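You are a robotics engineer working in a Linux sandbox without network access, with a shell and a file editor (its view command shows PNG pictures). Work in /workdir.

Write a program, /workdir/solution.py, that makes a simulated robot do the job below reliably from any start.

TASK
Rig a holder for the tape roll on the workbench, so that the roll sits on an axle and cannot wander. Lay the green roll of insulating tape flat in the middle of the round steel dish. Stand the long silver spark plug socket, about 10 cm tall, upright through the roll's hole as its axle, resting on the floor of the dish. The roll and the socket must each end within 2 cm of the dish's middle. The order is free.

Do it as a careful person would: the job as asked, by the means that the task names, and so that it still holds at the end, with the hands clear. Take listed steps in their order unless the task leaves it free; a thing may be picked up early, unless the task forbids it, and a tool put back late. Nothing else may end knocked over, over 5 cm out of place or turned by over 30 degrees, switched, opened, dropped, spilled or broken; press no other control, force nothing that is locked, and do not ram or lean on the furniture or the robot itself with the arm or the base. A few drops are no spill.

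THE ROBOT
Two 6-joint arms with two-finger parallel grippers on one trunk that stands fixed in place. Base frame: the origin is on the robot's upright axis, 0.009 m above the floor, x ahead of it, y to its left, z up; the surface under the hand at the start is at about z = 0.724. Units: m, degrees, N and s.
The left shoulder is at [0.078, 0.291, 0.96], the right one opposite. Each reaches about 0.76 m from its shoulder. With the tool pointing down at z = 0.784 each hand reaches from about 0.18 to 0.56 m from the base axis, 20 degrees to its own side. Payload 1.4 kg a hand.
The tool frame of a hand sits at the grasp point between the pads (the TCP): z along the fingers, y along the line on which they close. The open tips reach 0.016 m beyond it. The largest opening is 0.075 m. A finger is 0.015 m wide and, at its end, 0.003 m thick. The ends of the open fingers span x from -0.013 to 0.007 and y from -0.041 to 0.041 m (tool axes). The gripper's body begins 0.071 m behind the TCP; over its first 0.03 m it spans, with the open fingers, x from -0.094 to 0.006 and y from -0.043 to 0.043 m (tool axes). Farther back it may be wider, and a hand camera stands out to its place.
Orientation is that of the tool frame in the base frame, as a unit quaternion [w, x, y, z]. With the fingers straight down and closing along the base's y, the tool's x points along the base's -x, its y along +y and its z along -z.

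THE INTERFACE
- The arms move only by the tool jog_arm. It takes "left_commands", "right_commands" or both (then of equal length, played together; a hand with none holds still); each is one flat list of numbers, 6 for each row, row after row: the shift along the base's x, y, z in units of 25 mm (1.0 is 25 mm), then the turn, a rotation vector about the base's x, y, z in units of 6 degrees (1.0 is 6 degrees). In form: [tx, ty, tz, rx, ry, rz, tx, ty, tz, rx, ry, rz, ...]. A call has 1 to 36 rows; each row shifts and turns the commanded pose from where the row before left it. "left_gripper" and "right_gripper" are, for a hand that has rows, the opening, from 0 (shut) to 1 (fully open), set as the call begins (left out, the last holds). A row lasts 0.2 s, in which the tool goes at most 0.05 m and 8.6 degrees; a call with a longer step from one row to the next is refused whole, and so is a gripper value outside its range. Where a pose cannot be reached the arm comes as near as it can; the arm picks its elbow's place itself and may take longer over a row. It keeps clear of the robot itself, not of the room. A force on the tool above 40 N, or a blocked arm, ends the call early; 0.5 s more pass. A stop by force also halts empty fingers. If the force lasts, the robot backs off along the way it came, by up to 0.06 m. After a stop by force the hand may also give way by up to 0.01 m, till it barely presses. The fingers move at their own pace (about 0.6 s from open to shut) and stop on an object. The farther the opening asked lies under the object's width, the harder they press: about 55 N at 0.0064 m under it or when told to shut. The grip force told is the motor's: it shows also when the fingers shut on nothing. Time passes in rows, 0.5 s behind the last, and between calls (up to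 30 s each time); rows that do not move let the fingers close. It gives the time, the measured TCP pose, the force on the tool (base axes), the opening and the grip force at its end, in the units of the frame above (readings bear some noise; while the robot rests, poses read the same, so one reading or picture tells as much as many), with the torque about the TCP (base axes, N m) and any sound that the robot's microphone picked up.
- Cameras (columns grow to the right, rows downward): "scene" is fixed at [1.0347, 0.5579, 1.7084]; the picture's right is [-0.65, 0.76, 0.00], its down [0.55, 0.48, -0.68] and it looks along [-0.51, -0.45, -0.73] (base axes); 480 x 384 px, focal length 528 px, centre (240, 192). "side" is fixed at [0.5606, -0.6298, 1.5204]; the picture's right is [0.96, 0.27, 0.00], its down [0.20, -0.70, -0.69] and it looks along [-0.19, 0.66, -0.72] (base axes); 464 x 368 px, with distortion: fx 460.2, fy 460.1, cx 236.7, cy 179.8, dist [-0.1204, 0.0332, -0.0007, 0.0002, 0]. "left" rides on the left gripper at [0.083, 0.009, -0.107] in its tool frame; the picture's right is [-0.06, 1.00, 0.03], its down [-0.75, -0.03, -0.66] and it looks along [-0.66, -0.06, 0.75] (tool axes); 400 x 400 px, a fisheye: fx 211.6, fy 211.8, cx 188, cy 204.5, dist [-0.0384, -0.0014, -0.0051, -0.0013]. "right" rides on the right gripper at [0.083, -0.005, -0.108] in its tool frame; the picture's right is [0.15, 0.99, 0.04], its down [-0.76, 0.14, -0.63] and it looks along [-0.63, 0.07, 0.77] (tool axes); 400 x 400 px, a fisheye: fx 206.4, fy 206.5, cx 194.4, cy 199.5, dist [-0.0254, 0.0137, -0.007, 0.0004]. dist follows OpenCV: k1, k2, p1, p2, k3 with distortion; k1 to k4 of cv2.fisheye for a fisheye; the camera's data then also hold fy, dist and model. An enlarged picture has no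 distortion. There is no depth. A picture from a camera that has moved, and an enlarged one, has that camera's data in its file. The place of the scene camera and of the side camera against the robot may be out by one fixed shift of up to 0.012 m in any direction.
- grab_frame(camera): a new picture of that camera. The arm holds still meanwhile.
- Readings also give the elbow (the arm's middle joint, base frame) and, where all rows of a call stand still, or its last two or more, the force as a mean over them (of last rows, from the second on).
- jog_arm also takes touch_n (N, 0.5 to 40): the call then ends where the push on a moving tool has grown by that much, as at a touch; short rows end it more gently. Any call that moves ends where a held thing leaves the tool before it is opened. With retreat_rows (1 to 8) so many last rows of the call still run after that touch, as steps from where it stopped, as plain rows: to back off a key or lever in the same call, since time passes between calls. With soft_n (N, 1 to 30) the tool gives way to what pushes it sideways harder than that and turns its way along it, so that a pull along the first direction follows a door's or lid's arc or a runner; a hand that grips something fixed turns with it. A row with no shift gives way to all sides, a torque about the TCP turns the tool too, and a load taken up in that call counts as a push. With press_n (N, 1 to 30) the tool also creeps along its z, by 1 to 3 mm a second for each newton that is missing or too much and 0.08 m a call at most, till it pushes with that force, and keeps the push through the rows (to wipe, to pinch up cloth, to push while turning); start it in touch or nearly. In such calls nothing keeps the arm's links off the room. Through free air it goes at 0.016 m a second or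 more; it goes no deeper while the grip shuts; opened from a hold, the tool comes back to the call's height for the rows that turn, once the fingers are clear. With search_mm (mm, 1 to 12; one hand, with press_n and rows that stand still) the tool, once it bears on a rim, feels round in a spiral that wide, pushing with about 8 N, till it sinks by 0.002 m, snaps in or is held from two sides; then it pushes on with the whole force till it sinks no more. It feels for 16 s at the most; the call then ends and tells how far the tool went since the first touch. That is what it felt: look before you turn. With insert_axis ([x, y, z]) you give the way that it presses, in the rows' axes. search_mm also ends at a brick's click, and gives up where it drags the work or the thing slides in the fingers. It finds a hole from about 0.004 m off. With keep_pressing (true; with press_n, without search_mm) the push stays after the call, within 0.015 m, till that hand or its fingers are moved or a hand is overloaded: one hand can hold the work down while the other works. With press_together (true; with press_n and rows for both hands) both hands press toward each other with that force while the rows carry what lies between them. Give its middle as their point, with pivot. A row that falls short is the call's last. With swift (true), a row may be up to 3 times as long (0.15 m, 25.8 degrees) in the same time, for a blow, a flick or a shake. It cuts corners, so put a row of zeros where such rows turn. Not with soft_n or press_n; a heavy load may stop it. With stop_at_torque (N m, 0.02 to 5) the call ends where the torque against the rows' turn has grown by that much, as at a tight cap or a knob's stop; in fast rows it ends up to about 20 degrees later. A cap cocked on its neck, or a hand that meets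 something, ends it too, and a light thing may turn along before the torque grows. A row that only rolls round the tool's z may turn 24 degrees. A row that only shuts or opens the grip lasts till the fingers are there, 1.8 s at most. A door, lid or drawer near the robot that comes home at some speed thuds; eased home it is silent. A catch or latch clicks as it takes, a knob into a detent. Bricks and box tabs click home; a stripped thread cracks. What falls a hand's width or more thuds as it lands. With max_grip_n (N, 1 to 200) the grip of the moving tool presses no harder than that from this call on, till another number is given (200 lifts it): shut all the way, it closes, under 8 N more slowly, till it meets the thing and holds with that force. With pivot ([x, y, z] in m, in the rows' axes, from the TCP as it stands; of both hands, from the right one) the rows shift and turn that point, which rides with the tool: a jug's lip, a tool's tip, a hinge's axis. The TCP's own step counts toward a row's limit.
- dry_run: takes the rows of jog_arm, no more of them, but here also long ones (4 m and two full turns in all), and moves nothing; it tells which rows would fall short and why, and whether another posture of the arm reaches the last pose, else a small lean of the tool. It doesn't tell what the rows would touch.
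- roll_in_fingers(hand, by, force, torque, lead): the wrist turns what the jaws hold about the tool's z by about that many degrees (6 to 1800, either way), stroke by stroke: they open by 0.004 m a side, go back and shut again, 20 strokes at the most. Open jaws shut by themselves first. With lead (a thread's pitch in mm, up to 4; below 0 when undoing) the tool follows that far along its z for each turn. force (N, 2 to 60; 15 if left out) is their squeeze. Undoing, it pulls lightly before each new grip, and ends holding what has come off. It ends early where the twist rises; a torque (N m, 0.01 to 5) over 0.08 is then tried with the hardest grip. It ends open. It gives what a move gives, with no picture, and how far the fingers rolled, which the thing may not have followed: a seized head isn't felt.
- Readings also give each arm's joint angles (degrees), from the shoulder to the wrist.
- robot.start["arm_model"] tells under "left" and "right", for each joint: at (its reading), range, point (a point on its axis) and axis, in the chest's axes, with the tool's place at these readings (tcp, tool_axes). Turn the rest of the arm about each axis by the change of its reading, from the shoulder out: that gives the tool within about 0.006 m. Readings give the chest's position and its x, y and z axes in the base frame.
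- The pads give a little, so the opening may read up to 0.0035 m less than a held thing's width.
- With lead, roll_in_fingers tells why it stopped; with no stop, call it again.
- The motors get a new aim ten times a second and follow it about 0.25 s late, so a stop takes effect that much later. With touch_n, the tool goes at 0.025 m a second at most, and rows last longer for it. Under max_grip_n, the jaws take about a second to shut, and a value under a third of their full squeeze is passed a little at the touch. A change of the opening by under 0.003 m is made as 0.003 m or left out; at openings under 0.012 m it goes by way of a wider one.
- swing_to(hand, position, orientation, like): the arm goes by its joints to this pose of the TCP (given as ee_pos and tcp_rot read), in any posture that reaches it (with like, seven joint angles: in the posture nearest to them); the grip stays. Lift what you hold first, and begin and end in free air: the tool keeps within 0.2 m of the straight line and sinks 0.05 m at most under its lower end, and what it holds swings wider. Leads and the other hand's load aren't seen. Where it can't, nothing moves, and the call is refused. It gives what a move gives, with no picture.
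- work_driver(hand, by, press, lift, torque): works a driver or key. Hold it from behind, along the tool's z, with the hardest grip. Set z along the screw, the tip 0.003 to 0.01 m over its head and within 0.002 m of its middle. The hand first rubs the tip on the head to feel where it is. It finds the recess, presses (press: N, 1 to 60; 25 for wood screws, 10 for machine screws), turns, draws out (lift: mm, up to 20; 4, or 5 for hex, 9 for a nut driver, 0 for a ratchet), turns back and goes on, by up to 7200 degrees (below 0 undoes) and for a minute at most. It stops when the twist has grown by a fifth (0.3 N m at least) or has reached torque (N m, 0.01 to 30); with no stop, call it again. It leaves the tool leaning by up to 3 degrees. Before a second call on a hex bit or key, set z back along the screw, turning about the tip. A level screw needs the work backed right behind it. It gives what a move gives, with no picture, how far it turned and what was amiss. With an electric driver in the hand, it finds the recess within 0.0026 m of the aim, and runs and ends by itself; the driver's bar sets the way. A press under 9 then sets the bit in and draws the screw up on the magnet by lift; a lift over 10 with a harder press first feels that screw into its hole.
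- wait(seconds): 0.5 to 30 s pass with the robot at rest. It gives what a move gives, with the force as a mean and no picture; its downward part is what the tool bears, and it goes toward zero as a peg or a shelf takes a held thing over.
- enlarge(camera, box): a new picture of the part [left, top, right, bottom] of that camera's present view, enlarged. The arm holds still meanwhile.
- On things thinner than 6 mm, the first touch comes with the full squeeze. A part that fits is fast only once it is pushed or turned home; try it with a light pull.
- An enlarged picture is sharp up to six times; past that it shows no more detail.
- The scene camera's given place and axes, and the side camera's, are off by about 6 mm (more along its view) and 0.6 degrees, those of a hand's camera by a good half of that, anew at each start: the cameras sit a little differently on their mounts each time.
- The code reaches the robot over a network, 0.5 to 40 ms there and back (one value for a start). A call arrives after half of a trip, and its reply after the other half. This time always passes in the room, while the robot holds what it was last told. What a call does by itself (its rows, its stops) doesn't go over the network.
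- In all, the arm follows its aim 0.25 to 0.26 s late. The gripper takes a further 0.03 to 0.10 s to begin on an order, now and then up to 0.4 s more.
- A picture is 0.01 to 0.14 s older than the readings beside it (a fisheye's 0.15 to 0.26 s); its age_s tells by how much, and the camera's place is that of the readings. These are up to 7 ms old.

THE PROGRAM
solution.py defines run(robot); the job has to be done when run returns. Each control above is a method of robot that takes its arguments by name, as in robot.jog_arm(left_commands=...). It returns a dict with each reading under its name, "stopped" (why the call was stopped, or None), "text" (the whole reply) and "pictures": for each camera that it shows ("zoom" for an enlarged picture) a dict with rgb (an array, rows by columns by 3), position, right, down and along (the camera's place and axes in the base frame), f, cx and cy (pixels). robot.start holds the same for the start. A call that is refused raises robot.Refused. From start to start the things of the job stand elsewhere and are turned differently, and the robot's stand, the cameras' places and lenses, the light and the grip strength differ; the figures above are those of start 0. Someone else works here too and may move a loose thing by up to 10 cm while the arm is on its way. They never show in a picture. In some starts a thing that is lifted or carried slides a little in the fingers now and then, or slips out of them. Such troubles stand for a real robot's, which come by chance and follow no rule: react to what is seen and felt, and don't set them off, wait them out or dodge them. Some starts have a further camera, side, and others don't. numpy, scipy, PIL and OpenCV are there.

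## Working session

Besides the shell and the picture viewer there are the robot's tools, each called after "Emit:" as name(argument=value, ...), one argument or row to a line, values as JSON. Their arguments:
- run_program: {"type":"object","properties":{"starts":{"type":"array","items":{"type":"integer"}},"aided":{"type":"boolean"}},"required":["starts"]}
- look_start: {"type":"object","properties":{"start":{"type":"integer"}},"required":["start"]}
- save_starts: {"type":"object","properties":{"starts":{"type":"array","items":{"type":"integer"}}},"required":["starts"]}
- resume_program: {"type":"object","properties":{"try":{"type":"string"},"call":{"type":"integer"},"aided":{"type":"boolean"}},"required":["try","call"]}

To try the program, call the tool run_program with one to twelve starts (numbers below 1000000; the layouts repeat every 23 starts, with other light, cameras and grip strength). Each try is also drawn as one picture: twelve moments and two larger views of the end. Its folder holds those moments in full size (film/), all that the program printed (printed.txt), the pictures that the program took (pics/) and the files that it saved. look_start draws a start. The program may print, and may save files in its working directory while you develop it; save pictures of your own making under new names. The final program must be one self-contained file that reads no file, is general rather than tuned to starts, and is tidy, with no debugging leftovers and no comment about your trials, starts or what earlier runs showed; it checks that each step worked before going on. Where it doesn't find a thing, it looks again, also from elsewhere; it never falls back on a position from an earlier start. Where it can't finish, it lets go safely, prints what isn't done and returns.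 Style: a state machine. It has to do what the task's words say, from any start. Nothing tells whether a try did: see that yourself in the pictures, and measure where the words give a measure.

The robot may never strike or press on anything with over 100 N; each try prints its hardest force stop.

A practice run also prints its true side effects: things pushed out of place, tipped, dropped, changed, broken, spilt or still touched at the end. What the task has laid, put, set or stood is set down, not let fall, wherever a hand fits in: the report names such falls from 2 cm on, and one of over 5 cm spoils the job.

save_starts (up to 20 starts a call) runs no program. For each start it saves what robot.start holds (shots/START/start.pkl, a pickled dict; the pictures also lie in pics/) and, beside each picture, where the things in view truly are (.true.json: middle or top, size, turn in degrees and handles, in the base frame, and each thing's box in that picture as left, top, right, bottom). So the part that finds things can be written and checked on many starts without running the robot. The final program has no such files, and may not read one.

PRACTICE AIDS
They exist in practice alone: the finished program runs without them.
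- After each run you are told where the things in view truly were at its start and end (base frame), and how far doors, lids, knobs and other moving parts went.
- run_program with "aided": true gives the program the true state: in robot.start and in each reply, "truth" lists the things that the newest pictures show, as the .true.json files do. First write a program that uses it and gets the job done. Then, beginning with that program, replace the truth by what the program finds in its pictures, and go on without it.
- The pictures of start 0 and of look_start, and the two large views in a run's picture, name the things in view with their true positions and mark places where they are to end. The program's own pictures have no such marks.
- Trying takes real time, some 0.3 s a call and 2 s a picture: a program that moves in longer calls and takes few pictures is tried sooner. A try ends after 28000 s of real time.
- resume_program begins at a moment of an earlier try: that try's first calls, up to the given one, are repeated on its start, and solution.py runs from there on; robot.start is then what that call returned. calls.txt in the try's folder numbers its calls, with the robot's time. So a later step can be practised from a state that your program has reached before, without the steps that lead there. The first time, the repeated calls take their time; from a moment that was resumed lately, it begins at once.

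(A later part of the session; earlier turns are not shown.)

```bash
cd /workdir && ls . src dev runs | head -120 && wc -l src/*.py && cat src/a_geom.py src/b_view.py
```

```text
.:
dev
pics
runs
shots
solution.py
src
start0

dev:
aided1.py
aided2.py
bl.py
build.sh
c1.py
c2.py
cam.py
common.py
exp5.py
explib.py
fits.py
fr.py
k1.py
k2.py
kin.py
lg.sh
lib.py
m0.png
m1.png
m2.png
m3.png
m4.png
m5.png
mont.py
o1.py
o2.py
p1.py
pic.py
reach.py
replay.py
sh.py
spy.py
t.png
t1.py
t2.py
t3.py
t4.py
t5.py
t6.py
t7.py
tile.py
v1.py
v2.py

runs:
003_start0
004_start17
005_start13
006_start0
006_start12
006_start9
008_start17
009_start0
009_start12
009_start2
009_start9
010_start12
011_start0
011_start12
011_start2
012_start1
012_start10
012_start11
012_start17
012_start3
012_start4
012_start5
012_start6
012_start7
012_start8
013_start11
014_solution.py
014_start13
014_start14
014_start15
014_start16
014_start8
014_start9

src:
a_geom.py
b_view.py
c_find.py
d_hand.py
e_plan.py
f_job.py
   75 src/a_geom.py
  251 src/b_view.py
  232 src/c_find.py
  181 src/d_hand.py
  137 src/e_plan.py
  374 src/f_job.py
 1250 total
"""Lay the tape roll in the middle of the steel dish and stand the socket through it."""
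from collections import namedtuple
from enum import Enum, auto

import cv2
import numpy as np
from scipy import ndimage
from scipy.spatial.transform import Rotation

UP = np.array([0.0, 0.0, 1.0])


# ---------------------------------------------------------------- geometry

def norm(v):
    return np.linalg.norm(v, axis=-1)


def unit(v):
    return v / (norm(v)[..., None] + 1e-12)


def turn(rotvec):
    return Rotation.from_rotvec(rotvec).as_matrix()


def turn_between(before, after):
    """Rotation vector, in base axes, that takes one orientation to the other."""
    return Rotation.from_matrix(after @ np.swapaxes(before, -1, -2)).as_rotvec()


def angle_about(axis, a, b):
    """The turn about the axis that takes direction a to direction b."""
    a, b = np.cross(axis, a), np.cross(axis, b)
    return np.arctan2(np.sum(np.cross(a, b) * axis, axis=-1), np.sum(a * b, axis=-1))


def turned(axis, angles, vectors):
    return Rotation.from_rotvec(axis * angles[:, None]).apply(vectors)


def flat(v):
    return v * np.array([1.0, 1.0, 0.0])


def apart(a, b):
    """Distance as seen from above."""
    return norm(flat(a - b))


def at_height(eye, point, z):
    """Where the line of sight to the point crosses that height."""
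    return eye + (point - eye) * (z - eye[2]) / (point[2] - eye[2])


def heading_of(v):
    return np.degrees(np.arctan2(v[..., 1], v[..., 0]))


def compass(count):
    """Level directions, evenly spread."""
    return turned(UP, np.arange(count) * 2 * np.pi / count, [1.0, 0.0, 0.0])


def lean_against(axis):
    """The fingers' lean (degrees) against an axis that is given in tool axes."""
    return np.degrees(np.arctan2(-axis[0], -axis[2]))


def tool_axes(heading, lean):
    """Jaws level, fingers leaning from straight down toward the heading (degrees)."""
    angles = np.stack(np.broadcast_arrays(heading, 180.0 - lean), axis=-1)
    return Rotation.from_euler("ZY", angles.reshape(-1, 2), degrees=True).as_matrix().reshape(*angles.shape[:-1], 3, 3)


# ---------------------------------------------------------------- pictures

class View:
    """One picture with its camera."""

    def __init__(self, picture):
        self.picture, self.rgb = picture, picture["rgb"].astype(np.float32)
        self.eye = np.array(picture["position"], float)
        self.axes = np.array([picture["right"], picture["down"], picture["along"]], float)
        self.f = np.array([picture["f"], picture.get("fy", picture["f"])])
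        self.centre = np.array([picture["cx"], picture["cy"]]) - 0.5
        self.fisheye = picture.get("model") == "fisheye"
        self.dist = picture.get("dist")
        self.size = np.array(self.rgb.shape[1::-1])

    def distort(self, xy):
        k, r2 = self.dist, np.sum(xy * xy, axis=-1, keepdims=True)
        if k is None:
            return xy
        if self.fisheye:
            r2 = np.minimum(r2, 1.8)
            return xy * (1 + r2 * (k[0] + r2 * (k[1] + r2 * (k[2] + r2 * k[3]))))
        r2, skew = np.minimum(r2, 1.5), np.array([k[3], k[2]])
        return xy * (1 + r2 * (k[0] + r2 * (k[1] + r2 * k[4])) + 2 * (xy @ skew)[..., None]) + r2 * skew

    def project(self, points):
        v = (points - self.eye) @ self.axes.T
        if self.fisheye:
            xy = unit(v[..., :2]) * np.arctan2(norm(v[..., :2]), v[..., 2])[..., None]
        else:
            xy = v[..., :2] / np.maximum(v[..., 2:], 1e-3)
        return self.distort(xy) * self.f + self.centre

    def ray(self, pixels):
        seen = xy = (np.asarray(pixels, float) - self.centre) / self.f
        for _ in range(8):
            xy = xy + seen - self.distort(xy)
        r = norm(xy)[..., None]
        v = (unit(xy) * np.sin(r), np.cos(r)) if self.fisheye else (xy, np.ones_like(r))
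        return unit(np.concatenate(v, axis=-1)) @ self.axes

    def covers(self, pixels, border=0):
        inside = np.all((pixels >= border) & (pixels <= self.size - 1 - border), axis=-1)
        return inside & (norm((pixels - self.centre) / self.f) < 1.0) if self.fisheye else inside

    def box_round(self, point, radius):
        """The box of pixels that holds a ball; not so small that enlarging it shows nothing more."""
        half = np.clip(radius / self.metres_per_pixel(point), self.size.min() / 12, self.size.min() / 3)
        middle = np.clip(self.project(point), half, self.size - half)
        return [int(v) for v in np.r_[middle - half, middle + half]]

    def metres_per_pixel(self, point):
        across = unit(np.cross(point - self.eye, self.axes[1])) * 1e-3
        return 1e-3 / norm(self.project(point + across) - self.project(point))


def sample(image, pixels):
    return cv2.remap(image, np.clip(pixels, -9, 9999).astype(np.float32), None, cv2.INTER_LINEAR,
                     borderMode=cv2.BORDER_REPLICATE)


# ---------------------------------------------------------------- shapes

# Proportions of the things, for a socket 0.1 m long; their common scale is measured.
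TAPE_R, TAPE_H, CORE_R, HOLE_R = 0.0322, 0.0198, 0.02123, 0.01793
DISH_R, DISH_H, FLOOR_R, FLOOR_H, SEAT_H = 0.0778, 0.0435, 0.0664, 0.012, 0.014
SOCKET_R, SOCKET_H, END_R, BORE_R = 0.0144, 0.1, 0.0138, 0.01085
BENCH_H = 0.787

ANY, GREEN, DARK = range(3)  # kinds of edge, by what lies on their inner side


class Body:
    """A round thing: the middle of its foot, its axis, its scale and a spoke that turns with it."""

    def __init__(self, foot, axis=UP, scale=1.0, spoke=(1.0, 0.3, 0.2)):
        self.foot, self.axis, self.scale = np.array(foot, float), unit(np.array(axis, float)), scale
        self.spoke = unit(spoke - self.axis * (self.axis @ spoke))
        self.upright = self.axis[2] > 0.7

    def at(self, height):
        return self.foot + self.axis * height * self.scale

    def moved(self, change):
        rot = turn(change[3:])
        return Body(self.foot + change[:3], rot @ self.axis, self.scale, rot @ self.spoke)

    def carried(self, pos, rot):
        """From the axes of a tool at that pose to the base's."""
        return Body(pos + rot @ self.foot, rot @ self.axis, self.scale)

    def gripped(self, pos, rot):
        """From the base's axes to those of a tool at that pose."""
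        return self.carried(-pos @ rot, rot.T)

    def facing(self, eye, radius):
        """Directions toward the eye and across, and the angle at which the wall turns away."""
        toward = eye - self.foot
        toward = toward - self.axis * (toward @ self.axis)
        limb = np.arccos(min(0.99, radius * self.scale / norm(toward)))
        return unit(toward), np.cross(self.axis, unit(toward)), limb

    def arc(self, eye, radius, height, start, end, count, kind):
        toward, across, _ = self.facing(eye, radius)
        angles = np.linspace(start, end, count)[:, None]
        outward = np.cos(angles) * toward + np.sin(angles) * across
        return self.at(height) + outward * radius * self.scale, outward, kind

    def flanks(self, eye, radius, low, high, count, kind):
        toward, across, limb = self.facing(eye, radius)
        spine = self.at(np.linspace(low, high, count)[:, None])
        outwards = [np.cos(limb) * toward + side * np.sin(limb) * across for side in (-1, 1)]
        return [(spine + out * radius * self.scale, np.tile(out, (count, 1)), kind) for out in outwards]


def lying_socket(place, axis, scale):
    """The socket on its side, with its middle over that place on the bench."""
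    return Body(place + scale * (SOCKET_R * UP - SOCKET_H / 2 * axis), axis, scale)


def tape_outline(body, eye):
    limb = body.facing(eye, TAPE_R)[2]
    return [body.arc(eye, CORE_R, TAPE_H, -3.1, 3.1, 70, -GREEN),
            body.arc(eye, HOLE_R, TAPE_H, -3.1, 3.1, 40, DARK),
            body.arc(eye, TAPE_R, TAPE_H, limb, 2 * np.pi - limb, 50, GREEN),
            body.arc(eye, TAPE_R, TAPE_H, -limb, limb, 30, ANY),
            body.arc(eye, TAPE_R, 0, -limb, limb, 20, GREEN),
            *body.flanks(eye, TAPE_R, 0.002, TAPE_H - 0.002, 8, GREEN)]


def dish_outline(body, eye):
    return [body.arc(eye, DISH_R, DISH_H, -3.1, 3.1, 120, ANY),
            body.arc(eye, FLOOR_R, FLOOR_H, 1.5, 2 * np.pi - 1.5, 60, ANY)]


def shaft_outline(body, eye):
    """The socket as seen from the side."""
    limb = 0.85 * body.facing(eye, SOCKET_R)[2]
    return [*body.flanks(eye, SOCKET_R, 0.003, SOCKET_H - 0.003, 50, ANY),
            body.arc(eye, END_R, 0, -limb, limb, 24, ANY), body.arc(eye, END_R, SOCKET_H, -limb, limb, 24, ANY)]


def socket_outline(body, eye):
    """The socket with its six-sided bore."""
    flats = turned(body.axis, np.arange(6) * np.pi / 3, body.spoke)
    steps = np.linspace(-0.48, 0.48, 10)[:, None]
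    return [*shaft_outline(body, eye), body.arc(eye, END_R, SOCKET_H, 1.4, 2 * np.pi - 1.4, 26, ANY),
            *((body.at(SOCKET_H) + (out + steps * np.cross(body.axis, out)) * BORE_R * body.scale, out, DARK)
              for out in flats)]


def finger_outline(rot, opening):
    """The outline of both fingertips for a body whose foot is the TCP."""
    edges = [((6.6, 2.6, 12.4), (6.6, 7.0, -11.6), 12), ((6.6, -1.2, 10.4), (6.6, 1.3, -26.6), 12),
             ((4.6, 0.0, 14.4), (-3.4, 0.0, 14.4), 5), ((-8.2, 0.0, 11.4), (-26.7, 0.0, -13.6), 14),
             ((5.9, 0.5, 14.4), (5.9, 2.0, 14.4), 3)]  # mm, tool axes, y from the pad
    lines = [(np.linspace(a, b, count) / 1000 + [0, opening / 2, 0]) * [1, side, 1] @ rot.T
             for side in (-1, 1) for a, b, count in edges]
    return lambda body, eye: [(body.foot + line, rot @ [0.3, 1, 0], ANY) for line in lines]


# ---------------------------------------------------------------- fitting outlines to edges

class Edges:
    """The edges of a picture that run beside an outline, and how the outline moves with its body."""

    def __init__(self, view, outline, body, reach):
        curves = outline(body, view.eye)
        offsets = np.arange(-reach - 2, reach + 3)
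        pixels, normals, contrast = [], [], []
        for points, outward, kind in curves:
            px = view.project(points)
            along = np.gradient(px, axis=0)
            normal = unit(along[:, ::-1] * [1, -1])
            normal *= np.sign(np.sum(normal * (view.project(points + 1e-3 * outward) - px)))
            strip = px[:, None] + offsets[:, None] * normal[:, None]
            colour = sum(sample(view.rgb, strip + t * along[:, None]) for t in (-0.4, -0.2, 0, 0.2, 0.4)) / 5
            fall = -ndimage.gaussian_filter(colour, (0.7, 1, 0), order=(0, 1, 0), mode="nearest")
            if kind == ANY:
                signal = np.sqrt(fall.mean(axis=2) ** 2 + 6 * fall.var(axis=2))
            else:
                signal = np.sign(kind) * (fall[..., 1] - fall[..., 0] if abs(kind) == GREEN else -fall.mean(axis=2))
            contrast.append(signal * view.covers(strip, 2))
            pixels.append(px)
            normals.append(normal)
        self.curve = np.concatenate([np.full(len(px), i) for i, px in enumerate(pixels)])
        self.pixels, self.normals, c = np.vstack(pixels), np.vstack(normals), np.vstack(contrast)
        left, mid, right = c[:, 1:-3], c[:, 2:-2], c[:, 3:-1]
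        usual = np.median(np.abs(c), axis=1, keepdims=True)
        floor = 0.5 + 1.2 * np.minimum(usual, np.median(usual))
        self.strength = ((mid > left) & (mid >= right) & (mid > 0)) * mid ** 2 / (mid ** 2 + 4 * floor ** 2)
        self.place = offsets[2:-2] + (right - left) / (2 * np.maximum(2 * mid - left - right, 1e-6))
        self.reach = reach
        moved = [np.vstack([points for points, _, _ in outline(body.moved(d), view.eye)]) for d in 1e-4 * np.eye(6)]
        self.slope = np.sum((view.project(np.array(moved)) - self.pixels) * self.normals, axis=2).T / 1e-4

    def search(self, start, cover, mean, stiffness, rng):
        """The change of pose that lays most of the outline on edges (cross-entropy search)."""
        rows, best = np.arange(len(self.slope)), start
        least = 0.001 * cover
        for width in np.geomspace(max(1.5, self.reach / 8), 1.2, 5):
            taps = np.arange(-int(2 * width) - 1, int(2 * width) + 2)
            near = np.exp(ndimage.grey_dilation(np.log(self.strength + 1e-6), mode="constant", cval=-14,
                                                structure=-(taps[None] / width) ** 2 / 2))
            near = np.pad(near, ((0, 0), (1, 1)))
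            tries = best + rng.standard_normal((3000, 6)) @ np.linalg.cholesky(cover).T
            tries[0] = best
            column = np.clip(tries @ self.slope.T + self.reach + 1.5, 0, near.shape[1] - 1).astype(int)
            score = near[rows, column].mean(axis=1) - 0.003 * np.sum((tries - mean) @ stiffness * (tries - mean), axis=1)
            elite = tries[np.argsort(-score)[:40]]
            best, cover = elite[0], np.cov(elite.T) + least
        return best

    def refine(self, change, mean, stiffness):
        """Least squares on the nearest edges: the change and each point's support."""
        rows = np.arange(len(self.slope))
        for width in (2.0, 1.5, 1.2, 1.0, 1.0):
            weights = self.strength * np.exp(-(self.place - (self.slope @ change)[:, None]) ** 2 / (2 * width ** 2))
            pick = weights.argmax(axis=1)
            support = weights[rows, pick]
            weighted = self.slope.T * support
            pull = weighted @ np.where(support > 0, self.place[rows, pick], 0) + stiffness @ mean
            change = np.linalg.solve(weighted @ self.slope + stiffness, pull)
        return change, support


def fit(view, outline, guess, shift, tilt, depth=None, starts=3):
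    """Fit a body to a picture. The guess may be off by shift (m), by depth along the view and by tilt (degrees)."""
    sight = unit(guess.foot - view.eye)
    prior = np.diag(np.repeat([shift, np.radians(tilt)], 3) ** 2)
    prior[:3, :3] += ((depth or shift) ** 2 - shift ** 2) * np.outer(sight, sight)
    prior[3:, 3:] += 0.04 * np.outer(guess.axis, guess.axis)
    stiffness = np.linalg.inv(prior)
    swing = shift + 0.001 * tilt + 0.04 * (depth or 0) / norm(guess.foot - view.eye)
    reach = int(np.clip(2.5 * swing / view.metres_per_pixel(guess.foot), 8, 70))
    rng, bodies = np.random.default_rng(0), []
    for _ in range(starts):
        guess, total = guess.moved(np.r_[0, 0, 0, guess.axis * np.pi / 3 / starts]), np.zeros(6)
        for span in (reach, max(6, reach // 3)):
            edges = Edges(view, outline, guess.moved(total), span)
            change = edges.search(np.zeros(6), prior * (span / reach) ** 2, -total, stiffness, rng)
            total += edges.refine(change, -total, stiffness)[0]
        edges = Edges(view, outline, guess.moved(total), 8)
        change, support = edges.refine(np.zeros(6), -total, stiffness)
        body = guess.moved(total + change)
        body.view, body.match = view, support.mean()
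        body.matches = np.bincount(edges.curve, support) / np.bincount(edges.curve)
        bodies.append(body)
    return max(bodies, key=lambda body: body.match)
```

```bash
cd /workdir && cat src/c_find.py src/d_hand.py
```

```text
# ---------------------------------------------------------------- finding things in a whole picture

CELL = 0.0025


class Plan:
    """A grid over the bench onto which pictures are laid flat."""

    def __init__(self, middle=(0.5, 0.0), half=(0.5, 1.05)):
        xs, ys = (np.arange(m - h, m + h, CELL) for m, h in zip(middle, half))
        self.points = np.stack(np.meshgrid(xs, ys, [0.0], indexing="ij"), axis=-1)[:, :, 0]

    def lay(self, view, image, z):
        pixels = view.project(self.points + z * UP)
        return sample(image, pixels), view.covers(pixels, 1)

    def peaks(self, score, spacing, count):
        tops = np.argwhere((score == ndimage.maximum_filter(score, int(spacing / CELL))) & (score > 0))
        tops = tops[np.argsort(-score[tuple(tops.T)])[:count]]
        return [(float(score[i, j]), self.points[i, j]) for i, j in tops]


def ring_kernel(inner, outer):
    """Averaging weights over a ring on the plan, and the direction of each from the middle."""
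    steps = np.arange(-int(outer / CELL) - 1, int(outer / CELL) + 2) * CELL
    place = steps[:, None] + 1j * steps
    weights = np.clip((outer - abs(place)) / CELL + 0.5, 0, 1) - np.clip((inner - abs(place)) / CELL + 0.5, 0, 1) * (inner > 0)
    return weights / weights.sum(), np.angle(place)


def ring_mean(image, inner, outer):
    return cv2.filter2D(image.astype(np.float32), -1, ring_kernel(inner, outer)[0])


def ring_least(image, inner, outer):
    """Like ring_mean, but drawn down by the ring's lowest sector."""
    weights, angle = ring_kernel(inner, outer)
    sectors = [weights * np.maximum(np.cos(angle - a), 0) ** 2 for a in np.arange(6) * np.pi / 3]
    means = np.array([cv2.filter2D(image, -1, sector / sector.sum()) for sector in sectors])
    return (means.min(axis=0) + means.mean(axis=0)) / 2


def bar_mean(image, axis, length, width, shift=0.0):
    """The mean over a bar on the plan that is shifted along its axis."""
    steps = np.arange(-int((length / 2 + abs(shift) + width) / CELL), int((length / 2 + abs(shift) + width) / CELL) + 1) * CELL
    place = (steps[:, None] + 1j * steps) * (axis[0] - 1j * axis[1]) - shift
    weights = (abs(place.real) < length / 2) & (abs(place.imag) < width / 2)
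    return cv2.filter2D(image, -1, weights / weights.sum())


def grain(image, faint):
    """Edges as complex numbers: twice their normal's angle, and a strength that tends to 1 above the faint."""
    slope = ndimage.gaussian_filter(image, 0.75, order=(1, 0)) + 1j * ndimage.gaussian_filter(image, 0.75, order=(0, 1))
    return slope ** 2 / (abs(slope) ** 2 + faint ** 2)


def running_along(edges, way):
    return -(edges * (way[..., 0] - 1j * way[..., 1]) ** 2).real


def lightness(view):
    return np.log(view.rgb.mean(axis=2) + 10)


def warmth(view):
    """Red against blue: high on the wooden top, low on steel and on the robot."""
    rgb = cv2.GaussianBlur(view.rgb, (0, 0), 1)
    return (rgb[..., 0] - 0.3 * rgb[..., 1] - 0.7 * rgb[..., 2]) / (rgb.sum(axis=2) + 15)


def greenness(view):
    red, green, blue = cv2.split(np.log(cv2.GaussianBlur(view.rgb, (0, 0), 0.8) + 12))
    return np.minimum(green - red, green - blue)


def tape_scores(plan, view, bench, scale):
    """A ring of the roll's size that is green all round, with less green inside it and outside."""
    green, seen = plan.lay(view, greenness(view), bench + TAPE_H * scale)
    ring = ring_least(green, CORE_R * scale, TAPE_R * scale)
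    beside = 0.7 * ring_mean(green, 0, CORE_R * scale) + 0.3 * ring_mean(green, 1.2 * TAPE_R * scale, 1.7 * TAPE_R * scale)
    return seen * (ring - beside) * np.clip(0.4 + ring / 0.2, 0, 1)


def rim_votes(plan, view, z, radius):
    """For each cell, how much of a level circle round it runs along edges."""
    grey, seen = plan.lay(view, lightness(view), z)
    edges = seen * grain(grey, 0.05)
    weights, angle = ring_kernel(radius - 0.003, radius + 0.003)
    return (cv2.filter2D(edges.real, -1, weights * np.cos(2 * angle))
            + cv2.filter2D(edges.imag, -1, weights * np.sin(2 * angle)))


def dish_scores(plan, view, bench, scale):
    """A rim of the dish's size with grey inside it and wood round it."""
    rim, radius = bench + DISH_H * scale, DISH_R * scale
    warm, seen = plan.lay(view, warmth(view), rim)
    greyer = ring_mean(warm, 1.15 * radius, 1.5 * radius) - ring_mean(warm, 0.6 * radius, 0.95 * radius)
    votes = rim_votes(plan, view, rim, radius - 0.002) + 0.5 * rim_votes(plan, view, bench + FLOOR_H * scale, FLOOR_R * scale)
    return seen * np.maximum(votes, 0) * np.clip(0.2 + greyer / 0.06, 0, 1)


def socket_scores(plan, view, bench, scale):
    """A dark bore at the socket's height, over two upright edges that end on wood."""
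    grey = lightness(view)
    top, seen = plan.lay(view, grey + 3 * warmth(view), bench + SOCKET_H * scale)
    bore = ring_least(top, 0.0115 * scale, 0.016 * scale) - ring_mean(top, 0, 0.008 * scale)
    away = unit(flat(plan.points - view.eye))
    cells = np.stack(np.meshgrid(np.arange(top.shape[1]), np.arange(top.shape[0])), axis=-1)
    upright = np.mean([running_along(grain(plan.lay(view, grey, bench + height * scale)[0], 0.02), away)
                       for height in np.linspace(0.01, 0.095, 8)], axis=0)
    aside = away[..., :2] * [1, -1] * SOCKET_R * scale / CELL
    flanks, beside = (np.mean([sample(upright, cells + side * k * aside) for side in (-1, 1)], axis=0) for k in (0.9, 1.8))
    warm = plan.lay(view, warmth(view), bench)[0]
    wood = np.clip(ring_mean(warm, 0, 0.03) / 0.06, 0.1, 1)
    return seen * wood * np.clip(bore, 0, 1.2) * np.clip(0.2 + flanks - 0.5 * beside, 0, 1.2)


def fallen_scores(plan, view, bench, scale, axis):
    """A grey bar of the socket's size, with edges along it that end where it ends."""
    (grey, seen), (warm, _) = (plan.lay(view, image, bench + SOCKET_R * scale) for image in (lightness(view), warmth(view)))
    streaks = running_along(grain(grey, 0.1), axis)
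    length, width = SOCKET_H * scale, 2.4 * SOCKET_R * scale
    halves = np.minimum(*(bar_mean(streaks, axis, length / 2, width, side * length / 4) for side in (-1, 1)))
    beyond = sum(bar_mean(streaks, axis, 0.04, width, side * (length / 2 + 0.02)) for side in (-1, 1))
    wood = ring_mean(warm, 0.03, 0.07)
    greyer = wood - bar_mean(warm, axis, length, width / 2)
    return seen * np.maximum(halves - 0.6 * beyond, 0) * np.clip(0.3 + greyer / 0.05, 0, 1) * np.clip(wood / 0.05, 0.1, 1)


def shade(body, radius, height, start=-3.0, end=3.0):
    """The brightness along an arc of a body that was seen."""
    return np.median(sample(body.view.rgb, body.view.project(body.arc(body.view.eye, radius, height, start, end, 40, ANY)[0])[None]))


def is_tape(body):
    return body.match > 0.42 and body.matches[0] > 0.45


def is_dish(body):
    """Rim and floor are there, and the floor is steel like the wall, not dark oil in a tub."""
    floor, wall = shade(body, 0.6 * FLOOR_R, FLOOR_H, 2, 4.3), shade(body, 0.92 * DISH_R, 0.65 * DISH_H, 2, 4.3)
    return body.matches[0] > 0.45 and body.matches[1] > 0.3 and floor > 0.5 * wall


def is_socket(body):
    return body.match > 0.38 and body.match + body.matches[-6:].mean() > 0.98


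def is_fallen(body):
    return body.match > 0.5 and body.matches[2:].min() > 0.35


def ends_of(body):
    """The fallen socket's ends: the one with the square drive, then the one with the wide bore. None if neither shows."""
    ends = [0, SOCKET_H]
    for height, outward in zip(ends, (-body.axis, body.axis)):
        if unit(body.view.eye - body.at(height)) @ outward > 0.2:
            wide = shade(body, 0.78 * BORE_R, height) + 8 < 1.5 * (shade(body, 0.2 * BORE_R, height) + 8)
            return [body.at(end) for end in (ends if wide == (height > 0) else ends[::-1])]
    return None


Kind = namedtuple("Kind", "name radius height weight scores outline passes")
TAPE = Kind("tape roll", TAPE_R, TAPE_H, 0.3, tape_scores, tape_outline, is_tape)
DISH = Kind("dish", DISH_R, DISH_H, None, dish_scores, dish_outline, is_dish)
SOCKET = Kind("socket", SOCKET_R, SOCKET_H, 1.8, socket_scores, socket_outline, is_socket)
FALLEN = SOCKET._replace(scores=fallen_scores, outline=shaft_outline, passes=is_fallen)


def mark(kind, body):
    """The point of a thing that a camera places best."""
    return body.at(kind.height if body.upright else kind.height / 2)


class Camera:
    """A camera that can search for a thing and measure it."""

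    TILT = 0.7  # degrees by which its axes may be off
    LEVELS = (0.0,)  # heights to try, against the expected one

    def __init__(self, robot, name):
        self.robot, self.name = robot, name
        self.first_picture = robot.start["pictures"][name]
        self.offset = np.zeros(3)  # its told place against the place that agrees with the things

    def placed(self, picture):
        view = View(picture)
        view.eye = view.eye - self.offset
        return view

    def steady(self):
        """Wait until a picture will agree with the readings."""

    def frame(self):
        self.steady()
        return self.placed(self.robot.grab_frame(camera=self.name)["pictures"][self.name])

    def zoom(self, point, radius):
        self.steady()
        box = self.placed(self.first_picture).box_round(point, radius)
        return self.placed(self.robot.enlarge(camera=self.name, box=box)["pictures"]["zoom"])

    def measure(self, kind, guesses, depth=0.012):
        """The thing at one of these guesses, or None."""
        view = self.zoom(guesses[0].at(kind.height / 2), np.hypot(kind.radius, kind.height / 2) + 0.025)
        kind, shift, tilt = (kind, 0.005, self.TILT) if guesses[0].upright else (FALLEN, 0.008, 4.0)
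        fits = [fit(view, kind.outline, guess, shift, tilt, depth) for guess in guesses]
        return max((body for body in fits if kind.passes(body)), key=lambda body: body.match, default=None)

    def search(self, kind, plan, floor, scale, tries, depth=0.012):
        """The thing at one of the likeliest places of the plan, or None."""
        view, ranked = self.frame(), []
        for z in np.add(floor, self.LEVELS):
            if kind is FALLEN:
                ranked += [(score, lying_socket(place + z * UP, axis, scale)) for axis in compass(24)[:12]
                           for score, place in plan.peaks(kind.scores(plan, view, z, scale, axis), 0.05, tries)]
            else:
                ranked += [(score, Body(place + z * UP, UP, scale))
                           for score, place in plan.peaks(kind.scores(plan, view, z, scale), 0.03 + kind.radius, tries)]
        guesses = [guess for _, guess in sorted(ranked, key=lambda entry: -entry[0])]
        for _ in range(tries):
            if not guesses:
                break
            first = mark(kind, guesses[0])
            alike = [g for g in guesses if norm(at_height(view.eye, mark(kind, g), first[2]) - first) < kind.radius]
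            body = self.measure(kind, alike[:4], depth)
            if body:
                return body
            guesses = [g for g in guesses if g not in alike]
        return None


# ---------------------------------------------------------------- arms

JAW_OPEN = 0.075

# Balls that enclose fingers, gripper, wrist and camera stalk: x, y (to either side), z in tool axes, and radius.
HAND_BALLS = np.array([
    (0.0, 0.040, 0.008, 0.008), (-0.006, 0.041, -0.015, 0.013), (-0.012, 0.040, -0.045, 0.020),
    (-0.050, 0.040, -0.055, 0.022), (-0.006, 0.062, -0.070, 0.014), (-0.045, 0.058, -0.075, 0.018),
    (-0.080, 0.058, -0.075, 0.018), (-0.015, 0.025, -0.088, 0.025), (-0.044, 0.0, -0.120, 0.040),
    (-0.044, 0.0, -0.170, 0.040), (-0.044, 0.0, -0.220, 0.050), (0.020, 0.005, -0.125, 0.013),
    (0.045, 0.005, -0.122, 0.013), (0.070, 0.005, -0.120, 0.013)])


class Trouble(Exception):
    """A step has not worked; the state machine looks again and plans anew."""


class Hand(Camera):
    """One arm with its camera. Its poses are the readings as corrected by what that camera has seen."""

    TILT = 3.0
    LEVELS = np.linspace(-0.036, 0.036, 7)
    JOINTS = [0, 1, 3, 4, 5, 6]
    PLAY = np.radians([0.2, 0.7, 0.4, 0.4, 0.2, 0.25])  # lead that a joint needs to overcome its friction
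    STIFFNESS = np.array([80.0, 80.0, 80.0, 10.0, 10.0, 10.0])  # N m per radian

    def __init__(self, robot, name):
        super().__init__(robot, name)
        self.reading, self.at_rest = robot.start, True
        model = robot.start["arm_model"][name]
        chest, axes = np.array(robot.start["chest position"]), np.array(robot.start["chest axes"])
        self.q_model = np.radians(model["at"])[self.JOINTS]
        self.limits = np.radians(model["range"])[self.JOINTS]
        self.pivots = chest + np.array(model["point"])[self.JOINTS] @ axes
        self.hinges = unit(np.array(model["axis"])[self.JOINTS] @ axes)
        self.p_model = chest + np.array(model["tcp"]) @ axes
        self.r_model = Rotation.from_matrix((np.array(model["tool_axes"]) @ axes).T).as_matrix()
        self.base = self.pivots[0]
        self.skew = np.eye(3)  # the true hand against its reading, in tool axes
        self.lead = np.zeros(6)  # the joints' command against their reading
        self.slack, self.trim = np.zeros(6), np.zeros(6)  # its parts for friction and for what else resists
        self.load = 0.0
        self.home = self.heading_to(self.pos)
        first = View(self.first_picture)
        fingers = fit(first, finger_outline(self.rot, self.opening), Body(self.pos), 0.003, 0.01)
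        self.lens = (first.eye - (fingers.foot if fingers.match > 0.45 else self.pos)) @ self.rot
        self.lens_axes = first.axes @ self.rot
        self.balls = np.vstack([HAND_BALLS, HAND_BALLS * [1, -1, 1, 1], np.r_[self.lens - 0.014 * self.lens_axes[2], 0.014]])

    @property
    def pos(self):
        return self.reading[self.name + "_ee_pos"] - self.offset

    @property
    def rot(self):
        return Rotation.from_quat(np.roll(self.reading[self.name + "_tcp_rot"], -1)).as_matrix() @ self.skew

    @property
    def opening(self):
        return self.reading[self.name + "_opening"]

    def heading_to(self, point):
        return heading_of(point - self.base)

    def hang(self, rot):
        """How far the hand's lowest point lies under the TCP."""
        return np.max(self.balls[:, 3] - rot[..., 2, :] @ self.balls[:, :3].T, axis=-1)

    def placed(self, picture):
        view = View(picture)
        view.eye, view.axes = self.pos + self.rot @ self.lens, self.lens_axes @ self.rot.T
        return view

    def steady(self):
        if not self.at_rest:
            self.reading, self.at_rest = self.robot.wait(seconds=0.5), True

    def forward(self, q):
        """TCP places and orientations for rows of joint angles, and each joint's lever for a weight."""
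        rot, shift = np.tile(np.eye(3), (len(q), 1, 1)), np.zeros((len(q), 3))
        pivots, hinges = [], []
        for j in range(6):
            pivots.append(rot @ self.pivots[j] + shift)
            hinges.append(rot @ self.hinges[j])
            step = turn(hinges[j] * (q[:, j] - self.q_model[j])[:, None])
            rot, shift = step @ rot, np.einsum("nij,nj->ni", step, shift - pivots[j]) + pivots[j]
        pos = rot @ self.p_model + shift
        levers = np.cross(hinges, pos - np.array(pivots))[..., 2].T
        return pos - self.offset, rot @ self.r_model @ self.skew, levers

    def inverse(self, pos, rot):
        """Joint angles for rows of poses, and the reach (m) that each leaves to spare."""
        yaw, pitch, _, _, swing, roll = self.hinges
        base, shoulder, elbow, wrist, fork, flange = self.pivots
        knuckle = flange + roll * ((fork - flange) @ roll)
        change = rot @ self.skew.T @ self.r_model.T
        reach = pos + self.offset + change @ (knuckle - self.p_model) - base
        heading = angle_about(yaw, knuckle - base, reach)
        roll_now, swing_rolled, reach = (turned(yaw, -heading, v) for v in (change @ roll, change @ swing, reach))
        swing_now = unit(np.cross(pitch, roll_now)) * np.sign(swing @ np.cross(pitch, roll))
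        dip = angle_about(pitch, swing, swing_now)
        span = base + reach + turned(pitch, dip, wrist - knuckle) - shoulder
        upper, fore = elbow - shoulder, wrist - elbow
        cosine = (norm(span) ** 2 - upper @ upper - fore @ fore) / (2 * norm(upper) * norm(fore))
        bend = np.arccos(np.clip(cosine, -1, 1)) - angle_about(pitch, upper, fore)
        lift = angle_about(pitch, upper + turned(pitch, bend, fore), span)
        q = self.q_model + np.stack([heading, lift, bend, dip - lift - bend,
                                     angle_about(swing_now, turned(pitch, dip, roll), roll_now),
                                     angle_about(roll_now, swing_now, swing_rolled)], axis=1)
        q = (q + np.pi) % (2 * np.pi) - np.pi
        room = np.minimum(q - self.limits[:, 0], self.limits[:, 1] - q).min(axis=1)
        return q, np.minimum(norm(upper) + norm(fore) - 0.009 - norm(span), 0.15 * (room - 0.06))

    def jog(self, rows, **options):
        options[self.name + "_commands"] = [float(x) for x in np.ravel(rows)]
        self.reading, self.at_rest = self.robot.jog_arm(**options), False
        if self.reading["stopped"]:
            self.lead, self.slack, self.trim = np.zeros((3, 6))
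            raise Trouble(self.reading["stopped"])

    def move(self, pos, rot, speed=0.15):
        """One eased move round the shoulder. Each joint is led by its play and by its sag under the load."""
        sweep = angle_about(UP, self.pos - self.base, pos - self.base)
        back = turn(-sweep * UP)
        twist = turn_between(self.rot, back @ rot)
        count = int(1 + max(norm(pos - self.pos) / (0.2 * speed), np.degrees(norm(twist) + abs(sweep)) / 5))
        ease = (1 - np.cos(np.linspace(0, np.pi, count + 1))) / 2
        spokes = np.outer(1 - ease, self.pos - self.base) + np.outer(ease, back @ (pos - self.base))
        path, spare = self.inverse(self.base + turned(UP, sweep * ease, spokes),
                                   turn(np.outer(sweep * ease, UP)) @ turn(np.outer(ease, twist)) @ self.rot)
        if spare[-1] < -0.003:
            raise Trouble(f"the {self.name} arm cannot reach there")
        bias = self.trim + self.load * self.forward(path)[2] / self.STIFFNESS
        bias += np.outer(1 - ease, self.lead - self.slack - bias[0])
        leads = [self.lead]
        for way, extra in zip(np.diff(path, axis=0), bias[1:]):
            self.slack = self.slack + np.minimum(way ** 2 / 2e-5, 1) * (np.sign(way) * self.PLAY - self.slack)
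            leads.append(self.slack + extra)
        places, axes, _ = self.forward(np.clip(path + leads, self.limits[:, 0] + 0.02, self.limits[:, 1] - 0.02))
        rows = np.hstack([np.diff(places, axis=0) / 0.025, np.degrees(turn_between(axes[:-1], axes[1:])) / 6])
        parts = 1 + np.maximum(norm(rows[:, :3]) / 1.95, norm(rows[:, 3:]) / 1.4).astype(int)
        rows = np.repeat(rows / parts[:, None], parts, axis=0)
        for first in range(0, len(rows), 36):
            self.jog(rows[first:first + 36])
        if norm(pos - self.pos) > 0.05:
            raise Trouble(f"the {self.name} arm has stopped short")
        short = path[-1] - self.inverse(self.pos[None], self.rot[None])[0][0]
        self.lead = leads[-1] + short
        slack = np.clip(self.slack + short, -self.PLAY, self.PLAY)
        slack += 0.6 * (self.slack - slack) * (np.abs(path[-1] - path[0] - short) > np.radians(0.15))
        self.slack, self.trim = slack, self.trim + self.slack + short - slack

    def settle(self, pos, rot, across=0.0015, tries=4):
        """Move, and correct until the hand is that near as seen from above."""
        for _ in range(tries):
            self.move(pos, rot)
            if apart(pos, self.pos) < across and abs(pos[2] - self.pos[2]) < 0.005:
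                break

    def lower(self, pos, rot):
        """Go down in short steps until there or until something bears the hand; tell the height that is left."""
        stalls = 0
        for _ in range(40):
            gap = self.pos[2] - pos[2]
            if gap < 0.001 or stalls == (2 if gap < 0.035 else 3):
                break
            self.move(self.within_reach(pos + UP * max(gap - 0.007, -0.001), rot), rot)
            stalls = stalls + 1 if self.pos[2] - pos[2] > gap - 0.0012 else 0
        return self.pos[2] - pos[2]

    def within_reach(self, pos, rot):
        """The nearest place toward the shoulder that the hand reaches in this orientation."""
        places = pos + np.outer(np.arange(0, 0.2, 0.001), unit(flat(self.base - pos)))
        return places[np.argmax(self.inverse(places, np.tile(rot, (len(places), 1, 1)))[1] > -0.002)]

    def grip(self, opening, load=0.0, **options):
        """Open or shut the jaws, and from now on reckon with that load."""
        self.load, self.trim = load, np.zeros(6)
        self.jog(np.zeros((7, 6)), **{self.name + "_gripper": opening}, **options)
```

```bash
cd /workdir && cat src/e_plan.py
```

```text
# ---------------------------------------------------------------- choosing arm, lean and heading

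SHELF = np.array([0.18, 0.425, 0.865])  # front, half width and top of the shelf that bears the arms
LEANS = np.arange(0.0, 63, 2)  # of the fingers against a thing's axis
ANY_LEANS = np.arange(-138.0, 139, 4)  # the same, for standing a fallen socket up
SWINGS = np.arange(-90.0, 91, 6)  # of the hand's heading against the arm's
TILTS = np.arange(0.0, 11, 2)  # by which the roll may be tipped as it is laid down
RELAY = 1.2  # the cost of handling a thing twice

# A carry. onward: the goal's cost for each of the leans; aside: the pose on the bench, or None for the dish.
Job = namedtuple("Job", "cost kind hand leans onward aside")


def cheapest(jobs):
    return min(jobs, key=lambda job: job.cost)


def without(things, *kinds):
    return {kind: body for kind, body in things.items() if kind not in kinds}


def room_at(points, things):
    """Distance from each point to the nearest thing or to the robot's shelf."""
    gaps = [norm(np.maximum(np.abs(points) - SHELF, 0)) - 0.008]
    for kind, body in things.items():
        way = points - body.at(kind.height / 2)
        along = way @ body.axis
        beside = norm(way - along[..., None] * body.axis) - kind.radius * body.scale
        gaps.append(np.hypot(np.maximum(beside, 0), np.maximum(np.abs(along) - kind.height / 2 * body.scale, 0)))
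    return np.min(gaps, axis=0)


def strain(hand, pos, rot, things):
    """The cost of each pose in a grid of leans by swings: it grows as reach or room run out."""
    shape, pos, rot = pos.shape[:2], pos.reshape(-1, 3), rot.reshape(-1, 3, 3)
    balls = pos[:, None] + hand.balls[:, :3] @ np.swapaxes(rot, 1, 2)
    room = np.min(np.minimum(room_at(balls, things), apart(balls, hand.base) - 0.06) - hand.balls[:, 3], axis=1)
    spare, spare_above = (hand.inverse(pos + rise * UP, rot)[1] for rise in (0.0, 0.08))
    lack = np.maximum(1 - np.array([spare, spare_above, room]) / 0.035, 0) ** 2
    swing = angle_about(UP, np.cross(UP, pos - hand.base), rot[..., 1])
    cost = [1, 0.3, 1] @ lack + 200 * np.maximum(-spare, 0) + 400 * np.maximum(0.008 - room, 0) + 0.12 * swing ** 2
    return cost.reshape(shape)


def holds(hand, body, leans):
    """The hand's orientations, leans by swings, that have level jaws across the thing's axis."""
    if body.upright:
        return tool_axes(hand.heading_to(body.foot) + SWINGS, leans[:, None])
    return tool_axes(heading_of(body.axis) + 180 * (leans < 0), leans - 90 * np.sign(leans))[:, None]


def grasps(hand, kind, body, things, leans):
    """Places, orientations and costs of the grasps on a thing, leans by swings."""
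    rot = holds(hand, body, leans)
    if kind is SOCKET and body.upright:
        pos = body.at(SOCKET_H - 0.022) - flat(0.004 * rot[..., 2])
        awkward = np.maximum(np.abs(leans[:, None] - 8) - 58, 0) ** 2 / 20
    else:
        height = hand.hang(rot) + 0.004
        ground = body.foot if kind is TAPE else body.at(SOCKET_H - 0.022) - SOCKET_R * body.scale * UP
        pos = ground + height[..., None] * UP - flat(0.008 * rot[..., 2]) * (kind is TAPE)
        tips = height + rot[..., 2, :] @ [0.006, 0, 0.014] - 0.012 * np.maximum(rot[..., 2, 0], 0)
        awkward = (np.maximum(tips - 0.005, 0) / (0.005 if kind is TAPE else 0.003)) ** 2
    ease = 0.15 * np.minimum(((leans[:, None] - 28) / 30) ** 2, 2)
    return pos, rot, strain(hand, pos, rot, without(things, kind)) + awkward + ease


class Planner:
    """Finds the next carry on the cheapest way to the goal. Costs are tables of hands by leans."""

    def __init__(self, hands, things, view, corners):
        self.hands, self.things = hands, things
        a, b, c = corners
        self.spots = np.array([a + flat(u * (b - a) + v * (c - a)) / 8 + [ahead, 0, 0]
                               for u in range(9) for v in range(9 - u) for ahead in (0.0, 0.06)])
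        disc = np.vstack([radius * compass(12) for radius in (0.015, 0.03, 0.045, 0.06)])
        warm = sample(warmth(view), view.project(self.spots[:, None] + disc))
        self.clutter = np.mean(warm < 0.4 * np.median(warm), axis=1)

    def free_spots(self, kind, radius):
        """Places between those where the things stood, each with a cost for what is not seen to be bare wood."""
        free = room_at(self.spots, without(self.things, kind)) > radius
        return zip(self.spots[free], 3 * self.clutter[free])

    def costs(self, kind, body, things, leans=LEANS):
        return np.array([grasps(hand, kind, body, things, leans)[2].min(axis=1) for hand in self.hands])

    def dish_costs(self, kind, things):
        dish = things[DISH]
        costs = self.costs(kind, Body(dish.at(SEAT_H), UP, dish.scale), without(things, DISH, TAPE))
        if kind is SOCKET:
            return costs
        return np.min([[np.interp(LEANS + tilt, LEANS, row) + 0.06 * tilt for row in costs] for tilt in TILTS], axis=0)

    def carry(self, kind, starts, ends, aside=None, rest=0.0, leans=LEANS):
        return cheapest(Job(np.min(a + b) + rest, kind, hand, leans, b, aside) for hand, a, b in zip(self.hands, starts, ends))

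    def direct(self, kind, things):
        return self.carry(kind, self.costs(kind, things[kind], things), self.dish_costs(kind, things))

    def at_best(self, kind, things):
        relayed = self.costs(kind, things[kind], things).min() + RELAY + self.dish_costs(kind, things).min()
        return min(self.direct(kind, things).cost, relayed)

    def detours(self, kind, rest):
        """Carries of a thing to each free spot, with the cost of the rest of the work from there."""
        starts = self.costs(kind, self.things[kind], self.things)
        for spot, clutter in self.free_spots(kind, kind.radius + 0.03):
            aside = Body(spot, UP, self.things[kind].scale)
            then = {**self.things, kind: aside}
            yield self.carry(kind, starts, self.costs(kind, aside, then), aside, RELAY + clutter + rest(then))

    def toward_dish(self, kind):
        """Straight there, by way of a spot for another hand or grasp, or after moving the socket out of the way."""
        best = self.direct(kind, self.things)
        if best.cost > RELAY:
            best = cheapest([best, *self.detours(kind, lambda then: self.direct(kind, then).cost)])
        if kind is TAPE and best.cost > self.at_best(kind, without(self.things, SOCKET)) + 2 * RELAY:
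            best = cheapest([best, *self.detours(SOCKET, lambda then: self.at_best(kind, then) + RELAY)])
        return best

    def rightings(self):
        """Carries that stand the fallen socket up, or that first turn it on the bench so that a hand can."""
        def costs(body):
            return self.costs(SOCKET, body, self.things, ANY_LEANS)

        starts, scale = costs(self.things[SOCKET]), self.things[SOCKET].scale
        for spot, clutter in self.free_spots(SOCKET, 0.065):
            stood = Body(spot, UP, scale)
            ends, rest = costs(stood), clutter + self.direct(SOCKET, {**self.things, SOCKET: stood}).cost
            yield self.carry(SOCKET, starts, ends, stood, rest, ANY_LEANS)
            for axis in compass(8):
                laid = lying_socket(spot, axis, scale)
                halfway = costs(laid)
                yield self.carry(SOCKET, starts, halfway, laid, RELAY + np.min(halfway + ends) + rest, ANY_LEANS)
```

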